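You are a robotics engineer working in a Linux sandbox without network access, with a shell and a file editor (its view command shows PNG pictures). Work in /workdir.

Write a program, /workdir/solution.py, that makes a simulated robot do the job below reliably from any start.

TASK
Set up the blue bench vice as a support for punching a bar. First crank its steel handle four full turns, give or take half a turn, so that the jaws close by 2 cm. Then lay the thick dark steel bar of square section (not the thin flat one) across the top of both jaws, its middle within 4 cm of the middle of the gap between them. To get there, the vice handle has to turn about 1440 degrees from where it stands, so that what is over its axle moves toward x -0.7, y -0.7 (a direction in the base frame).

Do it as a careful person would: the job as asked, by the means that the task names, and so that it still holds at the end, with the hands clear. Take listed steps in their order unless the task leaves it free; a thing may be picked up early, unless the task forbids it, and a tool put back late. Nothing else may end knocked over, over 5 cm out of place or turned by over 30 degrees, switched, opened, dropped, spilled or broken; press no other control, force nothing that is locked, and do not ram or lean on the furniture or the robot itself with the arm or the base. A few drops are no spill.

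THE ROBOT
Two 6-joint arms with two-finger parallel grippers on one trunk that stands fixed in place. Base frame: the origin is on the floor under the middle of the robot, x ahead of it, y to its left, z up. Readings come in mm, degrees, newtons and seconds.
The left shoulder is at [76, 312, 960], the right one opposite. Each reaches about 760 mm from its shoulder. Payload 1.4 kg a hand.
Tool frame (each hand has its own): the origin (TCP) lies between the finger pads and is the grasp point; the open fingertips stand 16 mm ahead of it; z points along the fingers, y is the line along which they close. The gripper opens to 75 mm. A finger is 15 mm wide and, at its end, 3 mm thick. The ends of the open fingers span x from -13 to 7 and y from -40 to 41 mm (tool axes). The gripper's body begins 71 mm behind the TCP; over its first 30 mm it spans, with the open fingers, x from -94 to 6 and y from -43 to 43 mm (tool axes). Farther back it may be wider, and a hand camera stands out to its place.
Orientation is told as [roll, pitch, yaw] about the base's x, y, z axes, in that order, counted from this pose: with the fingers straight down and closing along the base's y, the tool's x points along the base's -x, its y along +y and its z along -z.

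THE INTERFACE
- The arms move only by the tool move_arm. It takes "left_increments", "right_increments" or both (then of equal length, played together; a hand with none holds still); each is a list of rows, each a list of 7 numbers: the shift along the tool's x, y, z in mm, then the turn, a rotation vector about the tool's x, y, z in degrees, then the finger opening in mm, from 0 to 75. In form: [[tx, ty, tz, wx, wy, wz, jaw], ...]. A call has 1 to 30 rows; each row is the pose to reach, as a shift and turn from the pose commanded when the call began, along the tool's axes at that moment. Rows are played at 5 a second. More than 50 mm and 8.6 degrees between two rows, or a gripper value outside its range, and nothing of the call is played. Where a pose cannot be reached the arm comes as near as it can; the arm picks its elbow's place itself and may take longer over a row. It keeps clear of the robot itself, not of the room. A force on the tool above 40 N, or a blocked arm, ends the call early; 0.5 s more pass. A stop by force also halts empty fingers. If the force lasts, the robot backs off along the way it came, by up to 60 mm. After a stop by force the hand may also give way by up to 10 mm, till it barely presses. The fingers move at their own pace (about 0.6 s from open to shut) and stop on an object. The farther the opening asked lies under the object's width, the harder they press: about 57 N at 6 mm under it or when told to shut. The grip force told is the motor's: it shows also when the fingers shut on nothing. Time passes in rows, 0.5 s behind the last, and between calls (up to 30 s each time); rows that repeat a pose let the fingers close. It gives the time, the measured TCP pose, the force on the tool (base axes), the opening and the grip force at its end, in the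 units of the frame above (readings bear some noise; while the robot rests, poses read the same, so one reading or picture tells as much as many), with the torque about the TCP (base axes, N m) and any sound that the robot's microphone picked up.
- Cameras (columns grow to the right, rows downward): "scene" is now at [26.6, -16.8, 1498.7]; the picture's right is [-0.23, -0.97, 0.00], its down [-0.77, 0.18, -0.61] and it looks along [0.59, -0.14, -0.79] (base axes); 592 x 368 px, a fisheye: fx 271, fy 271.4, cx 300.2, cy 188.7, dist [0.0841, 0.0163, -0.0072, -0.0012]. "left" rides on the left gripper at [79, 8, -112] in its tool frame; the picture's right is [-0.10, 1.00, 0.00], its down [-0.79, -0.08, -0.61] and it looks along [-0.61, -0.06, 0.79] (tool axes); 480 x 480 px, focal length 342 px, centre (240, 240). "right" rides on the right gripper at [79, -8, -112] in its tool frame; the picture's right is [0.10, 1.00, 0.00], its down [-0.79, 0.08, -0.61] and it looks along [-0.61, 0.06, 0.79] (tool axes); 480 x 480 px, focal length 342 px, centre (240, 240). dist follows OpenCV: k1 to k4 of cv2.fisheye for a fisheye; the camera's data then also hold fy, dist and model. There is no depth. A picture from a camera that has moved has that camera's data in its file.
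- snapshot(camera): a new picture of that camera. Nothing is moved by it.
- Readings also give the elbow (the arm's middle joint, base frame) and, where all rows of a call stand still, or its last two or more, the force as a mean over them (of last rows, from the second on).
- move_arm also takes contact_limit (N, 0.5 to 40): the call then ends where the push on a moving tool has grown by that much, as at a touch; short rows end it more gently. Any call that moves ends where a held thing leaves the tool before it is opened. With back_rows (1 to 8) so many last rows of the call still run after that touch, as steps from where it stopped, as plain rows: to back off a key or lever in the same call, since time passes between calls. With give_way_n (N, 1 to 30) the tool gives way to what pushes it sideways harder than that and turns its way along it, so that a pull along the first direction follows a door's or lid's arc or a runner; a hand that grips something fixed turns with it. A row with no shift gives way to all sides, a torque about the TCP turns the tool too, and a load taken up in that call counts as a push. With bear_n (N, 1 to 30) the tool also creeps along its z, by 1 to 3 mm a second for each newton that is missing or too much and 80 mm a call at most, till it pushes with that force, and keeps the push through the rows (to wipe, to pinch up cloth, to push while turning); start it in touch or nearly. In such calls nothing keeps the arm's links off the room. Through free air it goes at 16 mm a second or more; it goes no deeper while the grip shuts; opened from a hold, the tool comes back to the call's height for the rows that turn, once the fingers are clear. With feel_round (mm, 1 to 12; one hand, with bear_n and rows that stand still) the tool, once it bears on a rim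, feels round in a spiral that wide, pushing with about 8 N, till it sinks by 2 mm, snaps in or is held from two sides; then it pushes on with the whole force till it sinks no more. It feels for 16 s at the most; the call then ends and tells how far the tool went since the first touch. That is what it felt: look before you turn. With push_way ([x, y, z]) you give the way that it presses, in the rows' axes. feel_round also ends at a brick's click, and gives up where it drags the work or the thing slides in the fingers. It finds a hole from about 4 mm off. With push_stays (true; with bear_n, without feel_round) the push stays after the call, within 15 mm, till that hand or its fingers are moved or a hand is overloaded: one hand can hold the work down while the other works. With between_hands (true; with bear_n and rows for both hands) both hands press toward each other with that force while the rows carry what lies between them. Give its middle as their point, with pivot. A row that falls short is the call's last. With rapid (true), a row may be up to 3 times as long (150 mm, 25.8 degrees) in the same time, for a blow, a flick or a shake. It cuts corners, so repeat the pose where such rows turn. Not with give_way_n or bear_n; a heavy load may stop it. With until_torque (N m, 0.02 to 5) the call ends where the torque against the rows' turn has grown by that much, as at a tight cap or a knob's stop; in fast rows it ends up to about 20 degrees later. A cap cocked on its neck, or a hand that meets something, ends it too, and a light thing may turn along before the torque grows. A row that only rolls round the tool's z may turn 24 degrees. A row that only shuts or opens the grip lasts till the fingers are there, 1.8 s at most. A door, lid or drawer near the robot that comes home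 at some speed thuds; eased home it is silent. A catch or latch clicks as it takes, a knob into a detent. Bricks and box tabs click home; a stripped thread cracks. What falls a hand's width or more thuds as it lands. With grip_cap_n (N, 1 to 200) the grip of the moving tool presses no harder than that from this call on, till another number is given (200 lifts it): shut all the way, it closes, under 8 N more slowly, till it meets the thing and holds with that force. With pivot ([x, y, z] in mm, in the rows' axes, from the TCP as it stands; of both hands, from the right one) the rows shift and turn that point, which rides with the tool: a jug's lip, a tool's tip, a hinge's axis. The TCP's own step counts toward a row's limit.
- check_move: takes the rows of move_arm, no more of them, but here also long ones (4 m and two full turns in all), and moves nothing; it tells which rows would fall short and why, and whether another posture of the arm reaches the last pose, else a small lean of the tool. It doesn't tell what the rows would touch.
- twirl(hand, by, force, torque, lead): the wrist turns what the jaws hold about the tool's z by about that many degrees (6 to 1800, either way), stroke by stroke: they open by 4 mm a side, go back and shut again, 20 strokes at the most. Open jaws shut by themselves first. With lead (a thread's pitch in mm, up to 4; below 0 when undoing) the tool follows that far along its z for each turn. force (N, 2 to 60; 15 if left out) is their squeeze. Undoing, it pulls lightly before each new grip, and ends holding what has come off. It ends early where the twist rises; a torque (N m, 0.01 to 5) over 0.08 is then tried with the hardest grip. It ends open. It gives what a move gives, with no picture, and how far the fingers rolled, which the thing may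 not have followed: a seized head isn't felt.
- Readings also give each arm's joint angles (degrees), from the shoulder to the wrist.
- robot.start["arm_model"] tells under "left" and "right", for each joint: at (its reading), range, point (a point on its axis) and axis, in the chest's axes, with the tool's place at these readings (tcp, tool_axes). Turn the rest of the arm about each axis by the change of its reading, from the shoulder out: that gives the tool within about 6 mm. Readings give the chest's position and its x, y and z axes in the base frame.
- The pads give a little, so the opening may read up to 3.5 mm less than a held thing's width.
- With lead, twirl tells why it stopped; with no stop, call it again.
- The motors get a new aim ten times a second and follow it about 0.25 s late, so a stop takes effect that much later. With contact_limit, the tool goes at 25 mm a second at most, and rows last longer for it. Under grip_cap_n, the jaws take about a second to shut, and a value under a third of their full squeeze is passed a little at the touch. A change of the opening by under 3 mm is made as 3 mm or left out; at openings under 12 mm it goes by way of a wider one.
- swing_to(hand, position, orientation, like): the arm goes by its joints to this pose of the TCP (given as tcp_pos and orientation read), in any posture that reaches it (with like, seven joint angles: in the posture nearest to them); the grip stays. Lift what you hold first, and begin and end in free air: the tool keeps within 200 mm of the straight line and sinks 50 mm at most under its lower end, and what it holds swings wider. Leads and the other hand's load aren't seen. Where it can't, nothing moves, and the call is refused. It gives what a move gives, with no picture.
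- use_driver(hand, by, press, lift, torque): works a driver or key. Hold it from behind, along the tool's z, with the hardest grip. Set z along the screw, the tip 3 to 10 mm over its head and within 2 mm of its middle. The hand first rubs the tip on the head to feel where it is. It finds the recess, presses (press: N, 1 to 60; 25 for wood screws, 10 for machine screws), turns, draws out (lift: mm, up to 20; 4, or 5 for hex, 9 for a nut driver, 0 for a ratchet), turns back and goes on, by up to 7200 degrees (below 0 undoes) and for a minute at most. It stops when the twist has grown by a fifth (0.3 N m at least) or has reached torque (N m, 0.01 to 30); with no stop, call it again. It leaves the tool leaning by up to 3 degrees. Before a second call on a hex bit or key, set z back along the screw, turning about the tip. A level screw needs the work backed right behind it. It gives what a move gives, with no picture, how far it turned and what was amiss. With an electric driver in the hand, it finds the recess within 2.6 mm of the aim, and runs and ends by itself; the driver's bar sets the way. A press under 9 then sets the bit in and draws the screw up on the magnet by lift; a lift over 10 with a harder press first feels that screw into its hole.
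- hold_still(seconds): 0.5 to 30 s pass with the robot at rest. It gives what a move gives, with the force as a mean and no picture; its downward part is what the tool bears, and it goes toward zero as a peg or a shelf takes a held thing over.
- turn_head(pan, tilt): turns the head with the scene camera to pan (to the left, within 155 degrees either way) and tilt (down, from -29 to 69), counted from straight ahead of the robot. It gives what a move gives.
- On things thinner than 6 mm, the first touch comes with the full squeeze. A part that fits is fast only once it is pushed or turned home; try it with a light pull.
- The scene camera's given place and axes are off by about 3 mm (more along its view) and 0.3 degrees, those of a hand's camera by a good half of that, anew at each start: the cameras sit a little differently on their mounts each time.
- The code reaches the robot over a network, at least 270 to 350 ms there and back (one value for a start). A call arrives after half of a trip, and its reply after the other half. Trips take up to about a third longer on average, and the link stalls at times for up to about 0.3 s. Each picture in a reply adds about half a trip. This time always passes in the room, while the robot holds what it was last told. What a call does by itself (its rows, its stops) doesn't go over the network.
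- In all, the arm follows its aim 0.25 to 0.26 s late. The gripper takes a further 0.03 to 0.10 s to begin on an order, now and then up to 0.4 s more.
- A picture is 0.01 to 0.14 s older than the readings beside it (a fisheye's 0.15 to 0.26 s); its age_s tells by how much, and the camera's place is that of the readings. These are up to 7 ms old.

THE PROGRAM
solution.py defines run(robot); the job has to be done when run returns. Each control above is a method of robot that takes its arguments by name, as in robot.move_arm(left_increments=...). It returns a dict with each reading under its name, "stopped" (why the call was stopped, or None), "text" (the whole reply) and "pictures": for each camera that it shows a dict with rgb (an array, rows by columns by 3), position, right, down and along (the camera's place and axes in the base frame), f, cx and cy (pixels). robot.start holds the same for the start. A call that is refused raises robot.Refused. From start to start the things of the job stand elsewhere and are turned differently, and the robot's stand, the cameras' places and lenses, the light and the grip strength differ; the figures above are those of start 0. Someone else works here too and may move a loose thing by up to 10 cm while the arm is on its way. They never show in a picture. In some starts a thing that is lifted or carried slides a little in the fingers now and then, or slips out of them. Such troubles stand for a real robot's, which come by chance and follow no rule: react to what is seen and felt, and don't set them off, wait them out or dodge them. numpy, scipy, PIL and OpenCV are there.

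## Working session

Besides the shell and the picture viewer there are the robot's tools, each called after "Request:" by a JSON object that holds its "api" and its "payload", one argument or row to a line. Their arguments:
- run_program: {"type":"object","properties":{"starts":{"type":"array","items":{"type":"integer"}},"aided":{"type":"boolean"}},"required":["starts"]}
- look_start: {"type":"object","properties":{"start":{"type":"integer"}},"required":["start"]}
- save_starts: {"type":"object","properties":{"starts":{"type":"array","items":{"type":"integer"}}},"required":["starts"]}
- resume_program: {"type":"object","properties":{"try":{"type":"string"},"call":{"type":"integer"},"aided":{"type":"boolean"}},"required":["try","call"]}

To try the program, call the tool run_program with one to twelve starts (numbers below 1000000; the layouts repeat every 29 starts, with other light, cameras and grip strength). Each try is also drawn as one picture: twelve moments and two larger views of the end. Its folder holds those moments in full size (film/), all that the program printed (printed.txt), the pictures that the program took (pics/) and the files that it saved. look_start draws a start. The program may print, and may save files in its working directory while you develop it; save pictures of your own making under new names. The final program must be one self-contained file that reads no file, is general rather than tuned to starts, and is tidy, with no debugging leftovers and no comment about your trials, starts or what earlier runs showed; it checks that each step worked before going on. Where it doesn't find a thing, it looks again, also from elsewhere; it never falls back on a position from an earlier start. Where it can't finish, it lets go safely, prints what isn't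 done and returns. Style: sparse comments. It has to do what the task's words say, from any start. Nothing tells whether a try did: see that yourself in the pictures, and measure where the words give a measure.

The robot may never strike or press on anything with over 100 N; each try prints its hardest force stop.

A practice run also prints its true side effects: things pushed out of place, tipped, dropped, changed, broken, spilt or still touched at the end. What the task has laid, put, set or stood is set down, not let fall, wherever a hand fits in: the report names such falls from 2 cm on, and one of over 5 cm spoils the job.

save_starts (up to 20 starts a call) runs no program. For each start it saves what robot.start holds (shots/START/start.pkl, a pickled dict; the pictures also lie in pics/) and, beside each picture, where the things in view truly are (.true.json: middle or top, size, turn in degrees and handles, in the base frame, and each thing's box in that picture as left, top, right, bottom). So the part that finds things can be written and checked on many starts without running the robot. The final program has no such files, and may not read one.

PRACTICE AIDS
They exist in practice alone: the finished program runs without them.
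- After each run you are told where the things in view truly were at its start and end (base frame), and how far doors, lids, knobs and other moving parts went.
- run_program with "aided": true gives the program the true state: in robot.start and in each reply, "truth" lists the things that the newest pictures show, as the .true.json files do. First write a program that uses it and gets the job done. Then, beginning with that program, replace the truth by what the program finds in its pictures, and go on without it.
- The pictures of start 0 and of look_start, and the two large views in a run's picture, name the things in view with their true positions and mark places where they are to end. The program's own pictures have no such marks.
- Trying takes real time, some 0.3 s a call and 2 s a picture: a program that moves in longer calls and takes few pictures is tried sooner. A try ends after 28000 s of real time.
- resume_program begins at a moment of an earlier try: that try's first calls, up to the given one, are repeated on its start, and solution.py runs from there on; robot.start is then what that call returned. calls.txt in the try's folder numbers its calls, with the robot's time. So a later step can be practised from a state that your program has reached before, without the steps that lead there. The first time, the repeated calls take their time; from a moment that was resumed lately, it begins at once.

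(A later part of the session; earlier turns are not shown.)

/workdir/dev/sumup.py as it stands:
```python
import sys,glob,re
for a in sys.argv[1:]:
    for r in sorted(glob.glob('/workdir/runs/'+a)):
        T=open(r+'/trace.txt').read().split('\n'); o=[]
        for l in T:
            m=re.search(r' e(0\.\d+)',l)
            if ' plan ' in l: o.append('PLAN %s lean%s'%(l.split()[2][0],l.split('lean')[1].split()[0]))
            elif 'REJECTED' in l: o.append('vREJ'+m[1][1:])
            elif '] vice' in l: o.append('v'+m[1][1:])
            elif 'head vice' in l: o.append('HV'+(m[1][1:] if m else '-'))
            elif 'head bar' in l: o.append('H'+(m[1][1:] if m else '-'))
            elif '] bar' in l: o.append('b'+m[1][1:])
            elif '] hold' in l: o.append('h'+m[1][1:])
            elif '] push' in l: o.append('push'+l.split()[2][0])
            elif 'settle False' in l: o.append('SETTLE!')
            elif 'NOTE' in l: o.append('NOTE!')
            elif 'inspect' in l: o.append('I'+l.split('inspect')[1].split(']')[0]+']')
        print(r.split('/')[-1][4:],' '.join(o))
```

Request:
{"api": "run_program", "payload": {
  "starts": [2004,77,72],
  "aided": true
}}

```text
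start 2004: the program ran to its end; ended at 217 s after 103 calls; force stops 0; side effects: none; picture: runs/022_start2004/film.png
truly, at the start (base frame, mm): vice handle middle [549.0, 172.0, 810.0], turned to -0.0 degrees (shut 0.0, open 2448.0); square steel bar middle [575.0, -40.0, 771.0], turned -65.0 degrees; vice jaw middle [610.0, 111.0, 825.0], slid to -0.0 (shut 0.0, open 34.0); work gloves middle [375.0, 730.0, 973.0], turned 35.0 degrees; top tool cabinet drawer middle [218.0, 784.0, 872.0], slid to 0.0 (shut 0.0, open 375.0); second tool cabinet drawer middle [218.0, 784.0, 779.0], slid to 0.0 (shut 0.0, open 375.0); ear defenders middle [212.0, 919.0, 1001.0], turned -25.0 degrees; third tool cabinet drawer middle [218.0, 784.0, 685.0], slid to 0.0 (shut 0.0, open 375.0)
truly, at the end (base frame, mm): vice handle middle [564.0, 158.0, 810.0], turned to 1439.6 degrees (shut 0.0, open 2448.0); square steel bar middle [618.0, 103.0, 899.0], turned -46.0 degrees; vice jaw middle [624.0, 97.0, 825.0], slid to 20.0 (shut 0.0, open 34.0); work gloves middle [375.0, 730.0, 973.0], turned 35.0 degrees; top tool cabinet drawer middle [218.0, 784.0, 872.0], slid to 0.0 (shut 0.0, open 375.0); second tool cabinet drawer middle [218.0, 784.0, 779.0], slid to 0.0 (shut 0.0, open 375.0)
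truly, parts that move: vice handle turns from 0 (shut) to 2448 (open) degrees: -0 at the start, -0 to 1439.6 on the way, 1439.6 at the end; vice jaw slides from 0 (shut) to 34 (open) mm: -0 at the start, -0 to 20 on the way, 20 at the end; top tool cabinet drawer slides from 0 (shut) to 375 (open) mm: 0 at the start, 0 to 0 on the way, 0 at the end; second tool cabinet drawer slides from 0 (shut) to 375 (open) mm: 0 at the start, 0 to 0 on the way, 0 at the end; third tool cabinet drawer slides from 0 (shut) to 375 (open) mm: 0 at the start, 0 to 0 on the way, 0 at the end
Done: the jaws are closed by 4 turns and the bar lies across them.

start 77: the program ran to its end; ended at 285 s after 132 calls; force stops 0; side effects: none; picture: runs/022_start77/film.png
truly, at the start (base frame, mm): vice handle middle [585.0, 207.0, 810.0], turned to -0.0 degrees (shut 0.0, open 2448.0); square steel bar middle [663.0, -7.0, 771.0], turned 128.0 degrees; vice jaw middle [646.0, 147.0, 825.0], slid to -0.0 (shut 0.0, open 34.0)
truly, at the end (base frame, mm): vice handle middle [599.0, 193.0, 810.0], turned to 1440.2 degrees (shut 0.0, open 2448.0); square steel bar middle [654.0, 137.0, 899.0], turned 135.0 degrees; vice jaw middle [660.0, 132.0, 825.0], slid to 20.0 (shut 0.0, open 34.0); work gloves middle [410.0, 765.0, 973.0], turned 35.0 degrees; top tool cabinet drawer middle [254.0, 820.0, 872.0], slid to 0.0 (shut 0.0, open 375.0); second tool cabinet drawer middle [254.0, 820.0, 779.0], slid to 0.0 (shut 0.0, open 375.0)
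truly, parts that move: vice handle turns from 0 (shut) to 2448 (open) degrees: -0 at the start, -0 to 1440.2 on the way, 1440.2 at the end; vice jaw slides from 0 (shut) to 34 (open) mm: -0 at the start, -0 to 20 on the way, 20 at the end; top tool cabinet drawer slides from 0 (shut) to 375 (open) mm: 0 at the start, 0 to 0 on the way, 0 at the end; second tool cabinet drawer slides from 0 (shut) to 375 (open) mm: 0 at the start, 0 to 0 on the way, 0 at the end
Done: the jaws are closed by 4 turns and the bar lies across them.

start 72: the program ran to its end; ended at 220 s after 102 calls; force stops 0; side effects: none; picture: runs/022_start72/film.png
truly, at the start (base frame, mm): vice handle middle [510.0, -217.0, 810.0], turned to -0.0 degrees (shut 0.0, open 2448.0); square steel bar middle [232.0, -390.0, 771.0], turned -74.0 degrees; vice jaw middle [510.0, -303.0, 825.0], slid to -0.0 (shut 0.0, open 34.0)
truly, at the end (base frame, mm): vice handle middle [510.0, -237.0, 810.0], turned to 1448.7 degrees (shut 0.0, open 2448.0); square steel bar middle [508.0, -308.0, 899.0], turned 89.0 degrees; vice jaw middle [510.0, -323.0, 825.0], slid to 20.1 (shut 0.0, open 34.0); drilled steel plate middle [295.0, -740.0, 766.0], turned -95.0 degrees
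truly, parts that move: vice handle turns from 0 (shut) to 2448 (open) degrees: -0 at the start, -0 to 1448.7 on the way, 1448.7 at the end; vice jaw slides from 0 (shut) to 34 (open) mm: -0 at the start, -0 to 20.1 on the way, 20.1 at the end
Done: the jaws are closed by 4 turns and the bar lies across them.
```

```bash
cd /workdir && cat dev/final.sh && bash dev/final.sh && wc -l solution.py && awk 'length>122' solution.py | head && python dev/sumup.py '022*' | tail -30
```

```text
#!/bin/bash
cd /workdir; cat src/*.py | grep -v '^ *\(TRACE2\?\|SHOW\)(' > solution.py
python -c "import solution" && grep -c '' solution.py && ! grep -n 'TRACE\|SHOW\|truth\|open(' solution.py
1343
1343 solution.py
start2004 HV.63 v.77 v.77 v.74 pushT v.76 v.77 H.38 H.75 PLAN l lean55 v.78 b.91 b.83 h.92 h.96 b.90 v.75 I [624.1 102.8 898.8]
start72 HV.66 v.73 v.77 v.75 pushT v.69 v.71 H.37 H.72 PLAN r lean0 v.72 b.86 b.81 h.91 h.70 b.88 v.71 I [ 503.8 -309.4  900.7]
start77 HV.55 v.78 v.77 v.73 pushT v.77 v.74 H.38 H.64 PLAN l lean50 v.78 b.89 b.81 h.81 h.83 H.39 H.74 PLAN l lean50 v.79 b.82 b.91 h.91 h.92 b.85 v.79 I [661.3 135.8 899.7]
```

```bash
cd /workdir && sed -n 1,460p solution.py
```

```text
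"""Crank a bench vice four turns shut, then lay the square steel bar across its jaws.

Lengths are in mm, angles in degrees. The vice's own axes start on its axle at the face of the
open jaw: x runs along the screw into the vice, z is up.
"""
from contextlib import suppress
from itertools import product

import cv2
import numpy as np
from numpy.lib.stride_tricks import sliding_window_view
from scipy.spatial.transform import Rotation

TURNS = 4
LEAD = 5.0
BENCH_Z = 760.0
BENCH_EDGE = 56.0
AXLE_HEIGHT = 50.0
JAW_TOP = 78.0
MOVING_FACE, FIXED_FACE = 47.6, 81.0
ROD_X = -20.5
BAR_LENGTH, BAR_SIDE, BAR_WEIGHT = 150.0, 22.0, 5.6

X, Y, Z = np.eye(3)
DOWN = np.diag([-1.0, 1.0, -1.0])
JOINT_STIFFNESS = np.array([85.0, 85.0, 85.0, 12.0, 12.0, 12.0])


class Trouble(Exception):
    pass


def unit(v):
    return np.asarray(v, float) / np.linalg.norm(v)


def rot(axis, degrees):
    x, y, z = axis
    K = np.array([[0, -z, y], [z, 0, -x], [-y, x, 0]])
    a = np.radians(degrees)[..., None, None]
    return np.eye(3) + np.sin(a) * K + (1 - np.cos(a)) * K @ K


def apply(R, v):
    return (R @ np.asarray(v, float)[..., None])[..., 0]


def rotvec(R):
    return np.degrees(cv2.Rodrigues(R)[0].ravel())


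def turned(vector):
    return cv2.Rodrigues(np.radians(vector))[0]


def wrap(degrees, period=360):
    return (degrees + period / 2) % period - period / 2


def heading(v):
    v = np.asarray(v)
    return np.degrees(np.arctan2(v[..., 1], v[..., 0]))


def grid(*ranges):
    return np.array(list(product(*ranges)), float).T


def short_of(value, wanted, scale):
    return (np.maximum(wanted - value, 0) / scale) ** 2


def tool_axes(reply, side):
    return Rotation.from_euler("xyz", reply[side + "_orientation"], degrees=True).as_matrix() @ DOWN


# ---- shapes of the things ----

def block(x, half, z, painted, top_x=None, top_half=None):
    def level(x, h, z):
        return np.array([[x[0], -h, z], [x[1], -h, z], [x[1], h, z], [x[0], h, z]], float)
    return level(x, half, z[0]), level(top_x or x, top_half or half, z[1]), painted


def rod(a, b, radius, side):
    angles = np.arange(16) * np.pi / 8
    ring = radius * (np.outer(np.cos(angles), side) + np.outer(np.sin(angles), np.cross(unit(b - a), side)))
    return a + ring, b + ring, False


def vice_solids(travel=0.0, angle=0.0):
    c, d = ROD_X * X, rot(X, angle) @ Y
    moving = [
        rod(-33.9 * X, 2 * X, 13.1, d), rod(c - 71.9 * d, c + 71.9 * d, 4.9, X),
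        rod(c + 71.9 * d, c + 80.6 * d, 7.7, X), rod(c - 71.9 * d, c - 80.6 * d, 7.7, X),
        block((1, 30.8), 28.9, (-22.4, 55.4), True, top_half=39.4),
        block((1, 40.8), 49.7, (55.4, JAW_TOP), True, (19.8, 40.8)),
        block((40.8, MOVING_FACE), 49.7, (55.4, JAW_TOP), False),
        block((30.8, 110), 19.3, (-21.3, 16.2), False)]
    fixed = [
        block((FIXED_FACE, 87.8), 49.7, (55.4, JAW_TOP), False),
        block((87.8, 129.1), 49.7, (55.4, JAW_TOP), True, (87.8, 109.7)),
        block((95.7, 140.5), 35.3, (30.8, 55.4), True, (95.7, 130.6), 43.7),
        block((95.8, 184), 33.5, (-40.1, 30.8), True, top_half=34.1),
        block((147.9, 182.3), 27.9, (30.8, 39.5), False),
        block((81.8, 208.6), 74.8, (-AXLE_HEIGHT, -40.1), True)]
    return [(a + travel * X, b + travel * X, painted) for a, b, painted in moving] + fixed


def bar_solids():
    return [block((-BAR_LENGTH / 2, BAR_LENGTH / 2), BAR_SIDE / 2, (-BAR_SIDE / 2, BAR_SIDE / 2), True)]


def corners(solids):
    return np.concatenate([np.r_[a, b] for a, b, _ in solids])


class Shape:
    """Faces and edges of convex solids, each given by two outlines; `cue` weighs (light, blue) for their paint."""

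    def __init__(self, solids, cue):
        self.cue, self.corners = np.array(cue, np.float32), corners(solids)
        self.painted = np.array([painted for _, _, painted in solids])
        faces, edges, self.first, base = [], [], [], 0
        for outline, _, _ in solids:
            n, f = len(outline), len(faces)
            self.first.append(f)
            faces += [(b, b + n // 3, b + 2 * n // 3, b) for b in (base, base + n)]
            for k in range(n):
                i, j, side = base + k, base + (k + 1) % n, f + 2 + k
                faces.append((i, j, j + n, i + n))
                edges += [(i, j, f, side, 0), (i + n, j + n, f + 1, side, 0),
                          (i, i + n, side, f + 2 + (k - 1) % n, n > 4)]
            base += 2 * n
        self.faces, self.edges, self.outward = np.array(faces), np.array(edges), 1.0
        owner = np.searchsorted(self.first, np.arange(len(faces)), "right") - 1
        middles = np.array([np.r_[a, b].mean(0) for a, b, _ in solids])
        normal, offset = self.planes(self.corners)
        self.outward = np.sign(offset - (normal * middles[owner]).sum(1))

    def planes(self, V):
        a, b, c, d = V[self.faces.T]
        normal = np.cross(c - a, d - b)
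        normal *= (self.outward / np.linalg.norm(normal, axis=1))[:, None]
        return normal, (normal * a).sum(1)

    def cast(self, V, rays, shrink=0.0):
        """How far along each ray from the camera the first solid begins, and which one it is."""
        normal, offset = self.planes(V)
        slope = rays @ normal.T + 1e-9
        t = (offset - shrink) / slope
        enter = np.maximum.reduceat(np.where(slope < 0, t, 0), self.first, axis=1)
        leave = np.minimum.reduceat(np.where(slope > 0, t, np.inf), self.first, axis=1)
        enter[enter >= leave] = np.inf
        return enter.min(1), enter.argmin(1)

    def outline(self, V, view, gap=3.0):
        """Points on the visible edges as (corner, corner, share), with their pixels and normals."""
        facing = self.planes(V)[1] < 0
        i, j, f, g, smooth = self.edges.T
        seen = np.where(smooth, facing[f] ^ facing[g], facing[f] | facing[g]) & (np.minimum(V[i, 2], V[j, 2]) > 10)
        i, j = i[seen], j[seen]
        along = view.project(V[j]) - view.project(V[i])
        length = np.linalg.norm(along, axis=1) + 1e-9
        count = np.round(length / gap).astype(int).clip(1, 200)
        edge = np.repeat(np.arange(len(i)), count)
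        t = ((np.arange(len(edge)) - (np.cumsum(count) - count)[edge] + 0.5) / count[edge])[:, None]
        points = V[i[edge]] + t * (V[j[edge]] - V[i[edge]])
        free = self.cast(V, points, 0.2)[0] > 1
        edge = edge[free]
        normal = along[edge, ::-1] * [1, -1] / length[edge, None]
        return (i[edge], j[edge], t[free]), view.project(points[free]), normal

    def patches(self, V, view, uv, normal):
        """Pixels beside the edges: those on the paint and those off it."""
        uv = np.concatenate([uv + s * normal for s in (-7, -3, 3, 7)])
        depth, solid = self.cast(V, view.rays(uv))
        on = np.isfinite(depth) & self.painted[solid]
        return uv[on], uv[~on]


VICE = Shape(vice_solids(), (0.0, 1.0))
BAR = Shape(bar_solids(), (-1.0, 5.0))
BAR_EDGES = Shape(bar_solids(), (0.0, 0.0))


# ---- pictures ----

def sample(image, uv):
    uv = np.asarray(uv, np.float32)
    if uv.size == 0:
        return np.zeros(uv.shape[:-1] + image.shape[2:], np.float32)
    u, v = np.atleast_2d(uv[..., 0]), np.atleast_2d(uv[..., 1])
    return cv2.remap(image, u, v, cv2.INTER_LINEAR).reshape(uv.shape[:-1] + image.shape[2:])


def blur(image, sigma):
    return cv2.GaussianBlur(image, (0, 0), sigma)


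def camera_axes(picture):
    return Rotation.from_matrix([picture["right"], picture["down"], picture["along"]]).as_matrix()


class View:
    """A pinhole picture as light and blueness, with a mask of where it shows the room."""

    def __init__(self, rgb, axes, position, f, centre, clear):
        self.rgb, self.axes, self.position, self.f, self.centre = rgb, axes, position, f, np.array(centre)
        self.clear = clear.astype(np.float32)
        r, g, b = np.log(rgb.astype(np.float32) + 12).transpose(2, 0, 1)
        self.tone = np.dstack([blur((r + g + b) / 3, 0.8), 1.5 * blur((g + b) / 2 - r, 1.0)])
        self.stacks = {}

    def local(self, points):
        return (points - self.position) @ self.axes.T

    def project(self, points):
        return self.f * points[..., :2] / np.maximum(points[..., 2:], 1e-3) + self.centre

    def rays(self, uv):
        return np.concatenate([(uv - self.centre) / self.f, np.ones(uv.shape[:-1] + (1,))], -1)

    def on_level(self, uv, z):
        ray = self.rays(np.asarray(uv, float)) @ self.axes
        return self.position + ray * (z - self.position[2]) / ray[..., 2:]

    def hide(self, solid):
        """Mask out the convex solid with these corners."""
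        hull = cv2.convexHull(self.project(self.local(np.array(solid))).clip(-9999, 9999).astype(np.int32))
        cv2.fillConvexPoly(self.clear, hull, 0)
        cv2.polylines(self.clear, [hull], True, 0, 13)
        self.stacks = {}

    def stack(self, shape, cell):
        """Coarse maps: edge strength in eight directions, the shape's paint cue, and the mask."""
        if (shape, cell) not in self.stacks:
            gx, gy = (cv2.Sobel(self.tone, cv2.CV_32F, *order) / 4 for order in ((1, 0), (0, 1)))
            slopes = [np.linalg.norm(np.cos(a) * gx + np.sin(a) * gy, axis=2) for a in np.arange(8) * np.pi / 8]
            slopes = [(s / (s + 0.15)).astype(np.float32) for s in slopes]
            near = np.ones((cell + 1 - cell % 2,) * 2, np.uint8)
            maps = [cv2.dilate((slopes[k] - slopes[k - 4]).clip(0), near) for k in range(8)]
            maps = [m * self.clear + 0.2 * (1 - self.clear) for m in maps]
            maps += [self.tone @ shape.cue * self.clear, self.clear]
            self.stacks[shape, cell] = np.array([blur(m, 0.6 * cell)[::cell, ::cell] for m in maps])
        return self.stacks[shape, cell]


def overhead(picture, scale=2.0):
    """A picture redrawn as if its camera looked straight down on the bench."""
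    position = np.array(picture["position"])
    x, y = np.meshgrid(np.arange(1000, 0, -scale), np.arange(900, -900, -scale), indexing="ij")
    ray = (np.dstack([x, y, np.full_like(x, BENCH_Z)]) - position) @ camera_axes(picture).T
    r = np.hypot(ray[..., 0], ray[..., 1]) + 1e-9
    angle = np.minimum(np.arctan2(r, ray[..., 2]), 1.3)
    if "dist" in picture:
        k = angle * (1 + sum(c * angle ** (2 * n + 2) for n, c in enumerate(picture["dist"]))) / r
    else:
        k = np.tan(angle) / r
    u = (picture["f"] * k * ray[..., 0] + picture["cx"] - 0.5).astype(np.float32)
    v = (picture.get("fy", picture["f"]) * k * ray[..., 1] + picture["cy"] - 0.5).astype(np.float32)
    height, width = picture["rgb"].shape[:2]
    clear = (u > 1) & (u < width - 2) & (v > 1) & (v < height - 2) & (angle < 1.05)
    return View(cv2.remap(picture["rgb"], u, v, cv2.INTER_CUBIC), np.array([-Y, -X, -Z]), position,
                (position[2] - BENCH_Z) / scale, (np.array([900, 1000]) - position[1::-1]) / scale, clear)


def hand_view(picture, mount, opening):
    """A hand camera's picture in the tool's axes, with the gripper masked out."""
    rgb = picture["rgb"]
    view = View(rgb, *mount, picture["f"], (picture["cx"] - 0.5, picture["cy"] - 0.5), np.ones(rgb.shape[:2]))
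    sections = ((16, (-9, 6), 3), (-61, (-70, 6), 24))
    for side in (-1, 1):
        view.hide([(x, side * (opening / 2 + y), z) for z, xs, thick in sections for x in xs for y in (0, thick)])
    view.hide(list(product((-94, 8), (-90, 90), (-100, -61))))
    return view


# ---- fitting shapes to pictures ----

def best_shift(view, shape, V, reach, cell):
    """The shift in pixels, up to `reach`, that best lays the shape on the picture, and its score."""
    stack, n = view.stack(shape, cell), int(reach / cell)
    _, uv, normal = shape.outline(V, view, 2.0 * cell)
    if len(uv) < 8:
        return -np.inf, np.zeros(2)
    on, off = shape.patches(V, view, uv, normal)
    low = np.round(uv.min(0) / cell).astype(int).clip(-200, 600) - n - 5
    high = np.round(uv.max(0) / cell).astype(int).clip(-200, 600) + n + 6
    size = np.array(stack.shape[:0:-1])
    a, b = low.clip(0, size), high.clip(0, size)
    if (a >= b).any():
        return -np.inf, np.zeros(2)
    part = np.zeros((10, *(high - low)[::-1]), np.float32)
    part[:8] = 0.2
    part[:, a[1] - low[1]:b[1] - low[1], a[0] - low[0]:b[0] - low[0]] = stack[:, a[1]:b[1], a[0]:b[0]]
    windows = sliding_window_view(part, (2 * n + 1,) * 2, (1, 2))

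    def total(layer, points):
        at = (np.round(points / cell).astype(int) - low - n).clip(0, np.array(windows.shape[2:0:-1]) - 1)
        return windows[layer, at[:, 1], at[:, 0]].sum(0)

    direction = np.round(np.arctan2(normal[:, 1], normal[:, 0]) * 8 / np.pi).astype(int) % 8
    seen_on, seen_off = total(9, on), total(9, off)
    contrast = total(8, on) / (seen_on + 1e-3) - total(8, off) / (seen_off + 1e-3)
    score = total(direction, uv) / len(uv) + 0.5 * np.tanh(1.5 * contrast) * seen_on / max(len(on), 1)
    row, column = np.unravel_index(score.argmax(), score.shape)
    return score[row, column], cell * (np.array([column, row]) - n)


def nearest_edges(view, uv, normal, spread):
    """For each point, how far along its normal the picture has an edge, and how clear that is."""
    steps = np.arange(-2 * spread - 2, 2 * spread + 2.1, 0.5)
    line = uv[:, None] + steps[:, None] * normal[:, None]
    along = normal[:, None, ::-1] * [1, -1]
    tone = sum(sample(view.tone, line + s * along) for s in (-1.5, 0, 1.5)) / 3
    slope = np.linalg.norm(tone[:, 4:] - tone[:, :-4], axis=2)
    before, here, after, steps = slope[:, :-2], slope[:, 1:-1], slope[:, 2:], steps[3:-3]
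    clear = sample(view.clear, line)[:, 3:-3] > 0.99
    peak = (here >= before) & (here > after) & clear
    best = np.arange(len(uv)), (peak * here / (here + 0.1) * np.exp(-0.5 * (steps / spread) ** 2)).argmax(1)
    a, b, c = before[best], here[best], after[best]
    offset = steps[best[1]] + 0.25 * ((a - c) / np.minimum(a - 2 * b + c, -1e-6)).clip(-1, 1)
    return offset, peak[best] * b ** 2 / (b ** 2 + 0.08 ** 2), clear[:, len(steps) // 2]


class Fit:
    """Parameters x for which the corners place(x) match the picture, held near `mean` by `sigma`."""

    def __init__(self, view, shape, place, x, mean, sigma, spreads=(4, 3, 2, 2, 1.5, 1, 1)):
        self.view, self.shape, self.place, self.spreads = view, shape, place, spreads
        self.x, self.mean, self.sigma = (np.array(v, float) for v in (x, mean, sigma))
        self.edges = self.contrast = self.seen = self.stretch = self.score = 0.0
        if all(self.improve(spread) for spread in spreads):
            self.judge()

    def improve(self, spread):
        view, prior = self.view, self.sigma ** -2
        (i, j, t), uv, normal = self.shape.outline(view.local(self.place(self.x)), view)
        if len(uv) < 8:
            return False
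        offset, weight, _ = nearest_edges(view, uv, normal, spread)
        weight = 0.3 * weight / (1 + (offset / spread) ** 2)
        nudged = [view.local(self.place(self.x + d)) for d in 0.01 * np.eye(len(self.x))]
        J = np.array([((view.project(V[i] + t * (V[j] - V[i])) - uv) * normal).sum(1) / 0.01 for V in nudged])
        pull = J @ (weight * offset) + prior * (self.mean - self.x)
        self.x += np.linalg.solve(J * weight @ J.T + np.diag(prior), pull)
        return True

    def judge(self):
        view, V = self.view, self.view.local(self.place(self.x))
        _, uv, normal = self.shape.outline(V, view)
        if len(uv) < 8:
            return
        offset, weight, clear = nearest_edges(view, uv, normal, 1.5)
        on, off = (p[sample(view.clear, p) > 0.99] for p in self.shape.patches(V, view, uv, normal))
        if min(len(on), len(off), clear.sum()) >= 8:
            self.seen = clear.mean()
            self.edges = (weight * np.exp(-0.5 * (offset / 1.2) ** 2))[clear].mean()
            step = np.median(sample(view.tone, on), 0) - np.median(sample(view.tone, off), 0)
            self.contrast = step @ self.shape.cue
            self.stretch = np.linalg.norm((self.x - self.mean) / self.sigma)
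            self.score = self.edges + 0.3 * np.tanh(2 * self.contrast) - 0.003 * self.stretch ** 2

    def retried(self, changes):
        """The best of this fit and those begun at x plus each of the changes."""
        others = [Fit(self.view, self.shape, self.place, self.x + change, self.mean, self.sigma, self.spreads)
                  for change in changes]
        return max([self] + others, key=lambda fit: fit.score)


def level_pose(x, z):
    return np.array([x[0], x[1], z]), rot(Z, x[2])


def put(points, p, R):
    return p + points @ R.T


def peaks(score, count, apart):
    tops = np.argwhere((score == cv2.dilate(score, np.ones((apart, apart), np.uint8))) & (score > 0))
    return tops[np.argsort(-score[tuple(tops.T)])[:count], ::-1]


def fit_level(view, shape, z, guesses, reach):
    """The best fit of an upright thing at height z, from guesses of (x, y, yaw)."""
    def place(x):
        return put(shape.corners, *level_pose(x, z))

    tried = []
    for guess in guesses:
        score, shift = best_shift(view, shape, view.local(place(guess)), reach, 2)
        middle = place(guess).mean(0)
        moved = view.on_level(view.project(view.local(middle)) + shift, middle[2]) - middle
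        tried.append((score, guess + moved * [1, 1, 0]))
    tried.sort(key=lambda entry: -entry[0])
    fits = sorted((Fit(view, shape, place, x, x, (30, 30, 20)) for _, x in tried[:12]), key=lambda fit: -fit.score)
    nudges = np.array([(6, 0, 0), (12, 0, 0), (20, 0, 0), (0, 7, 0), (0, 14, 0), (0, 4, 5), (0, -4, 5)])
    fits = [fit.retried(np.r_[nudges, -nudges] @ rot(Z, fit.x[2]).T) for fit in fits[:3]]
    return max(fits, key=lambda fit: fit.score, default=None)


def find_vice(view):
    blue = view.tone[..., 1] * view.clear
    near, wide = (blur(blue, sigma) / (blur(view.clear, sigma) + 1e-3) for sigma in (14, 40))
    guesses = []
    for pixel in peaks((near - wide) * view.clear, 5, 41):
        middle = view.on_level(pixel, BENCH_Z + 80)
        guesses += [np.r_[(middle - 85 * rot(Z, yaw) @ X)[:2], yaw] for yaw in range(-180, 180, 10)]
    fit = fit_level(view, VICE, BENCH_Z + AXLE_HEIGHT, guesses, 30)
    return fit if fit and fit.edges > 0.47 and fit.contrast > 0.2 and fit.seen > 0.8 else None


def dark_strips(view, room):
    """Guesses of (x, y, yaw) where the bench has a dark strip of about the bar's size."""
    local = np.dstack(np.meshgrid(np.arange(-50, 520, 4), np.arange(-620, 500, 4), BAR_SIDE / 2 - AXLE_HEIGHT))
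    places = room.world(local)
    pixels = view.project(view.local(places))
    cue = sample(view.tone @ BAR.cue, pixels)
    offsets, yaws = 4 * np.dstack(np.meshgrid(np.arange(-24, 25), np.arange(-24, 25), 0)), np.arange(0, 180, 6)
    responses = []
    for yaw in yaws:
        along, across, _ = (offsets @ rot(Z, yaw)).transpose(2, 0, 1)
        parts = [(abs(along - middle) < 24) * np.exp(-0.5 * ((across - aside) / 4) ** 2)
                 for middle in (-48, 0, 48) for aside in (0, -24, 24)]
        means = np.reshape([cv2.filter2D(cue, -1, part / part.sum()) for part in parts], (3, 3, *cue.shape))
        responses.append(np.tanh(means[:, :1] - means[:, 1:]).mean((0, 1)) - 0.5 * means[:, 0].std(0))
    beside = view.clear.copy()
    cv2.fillConvexPoly(beside, cv2.convexHull(view.project(view.local(room.vice())).astype(np.int32)), 0)
    on_bench = (local[..., 0] > BENCH_EDGE - 5) & (local[..., 0] < 420) & (places[..., 0] > 180)
    allowed = on_bench & (sample(beside, pixels) > 0.5)
    best = yaws[np.argmax(responses, 0)] + room.yaw
    return [np.r_[places[row, column, :2], best[row, column] + change]
            for column, row in peaks(np.max(responses, 0) * allowed, 18, 9) for change in (-3, 3)]


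def fit_hand(view, shape, place, p, R, more=(), more_sigma=(), slack=1.0):
    """Fit where a hand thought to be at (p, R) truly is to a thing whose corners are place(more).

    The fit's x holds the hand's turn and shift, then `more`.
    """
    def seen(x):
        return (place(x[6:]) - p - x[3:6]) @ turned(x[:3]) @ R

    camera, along = p + R @ view.position, R @ view.axes[2]
    mean, sigma = np.r_[np.zeros(6), more], np.r_[[3.5 * slack] * 3, [9 * slack] * 3, more_sigma]

    def swung(Q, depth):
        return np.r_[rotvec(Q), camera + Q @ (p - camera + depth * along) - p, more]

    tried = []
    for roll, depth in product((-7, -3.5, 0, 3.5, 7), (-14, 0, 14)):
        Q = rot(along, roll * slack)
        V = view.local(seen(swung(Q, depth * slack)))
        score, shift = best_shift(view, shape, V, 80 * slack, 4)
        uv = view.project(V.mean(0)).clip(100, 380)
        before, after = (unit(Q @ R @ (view.rays(pixel) @ view.axes)) for pixel in (uv, uv + shift))
        tried.append((score, swung(turned(np.degrees(np.cross(after, before))) @ Q, depth * slack)))
    tried.sort(key=lambda entry: -entry[0])
    fits = [Fit(view, shape, seen, x, mean, sigma, (8, 6, 4, 3, 2, 2, 1.5, 1, 1)) for _, x in tried[:5]]
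```

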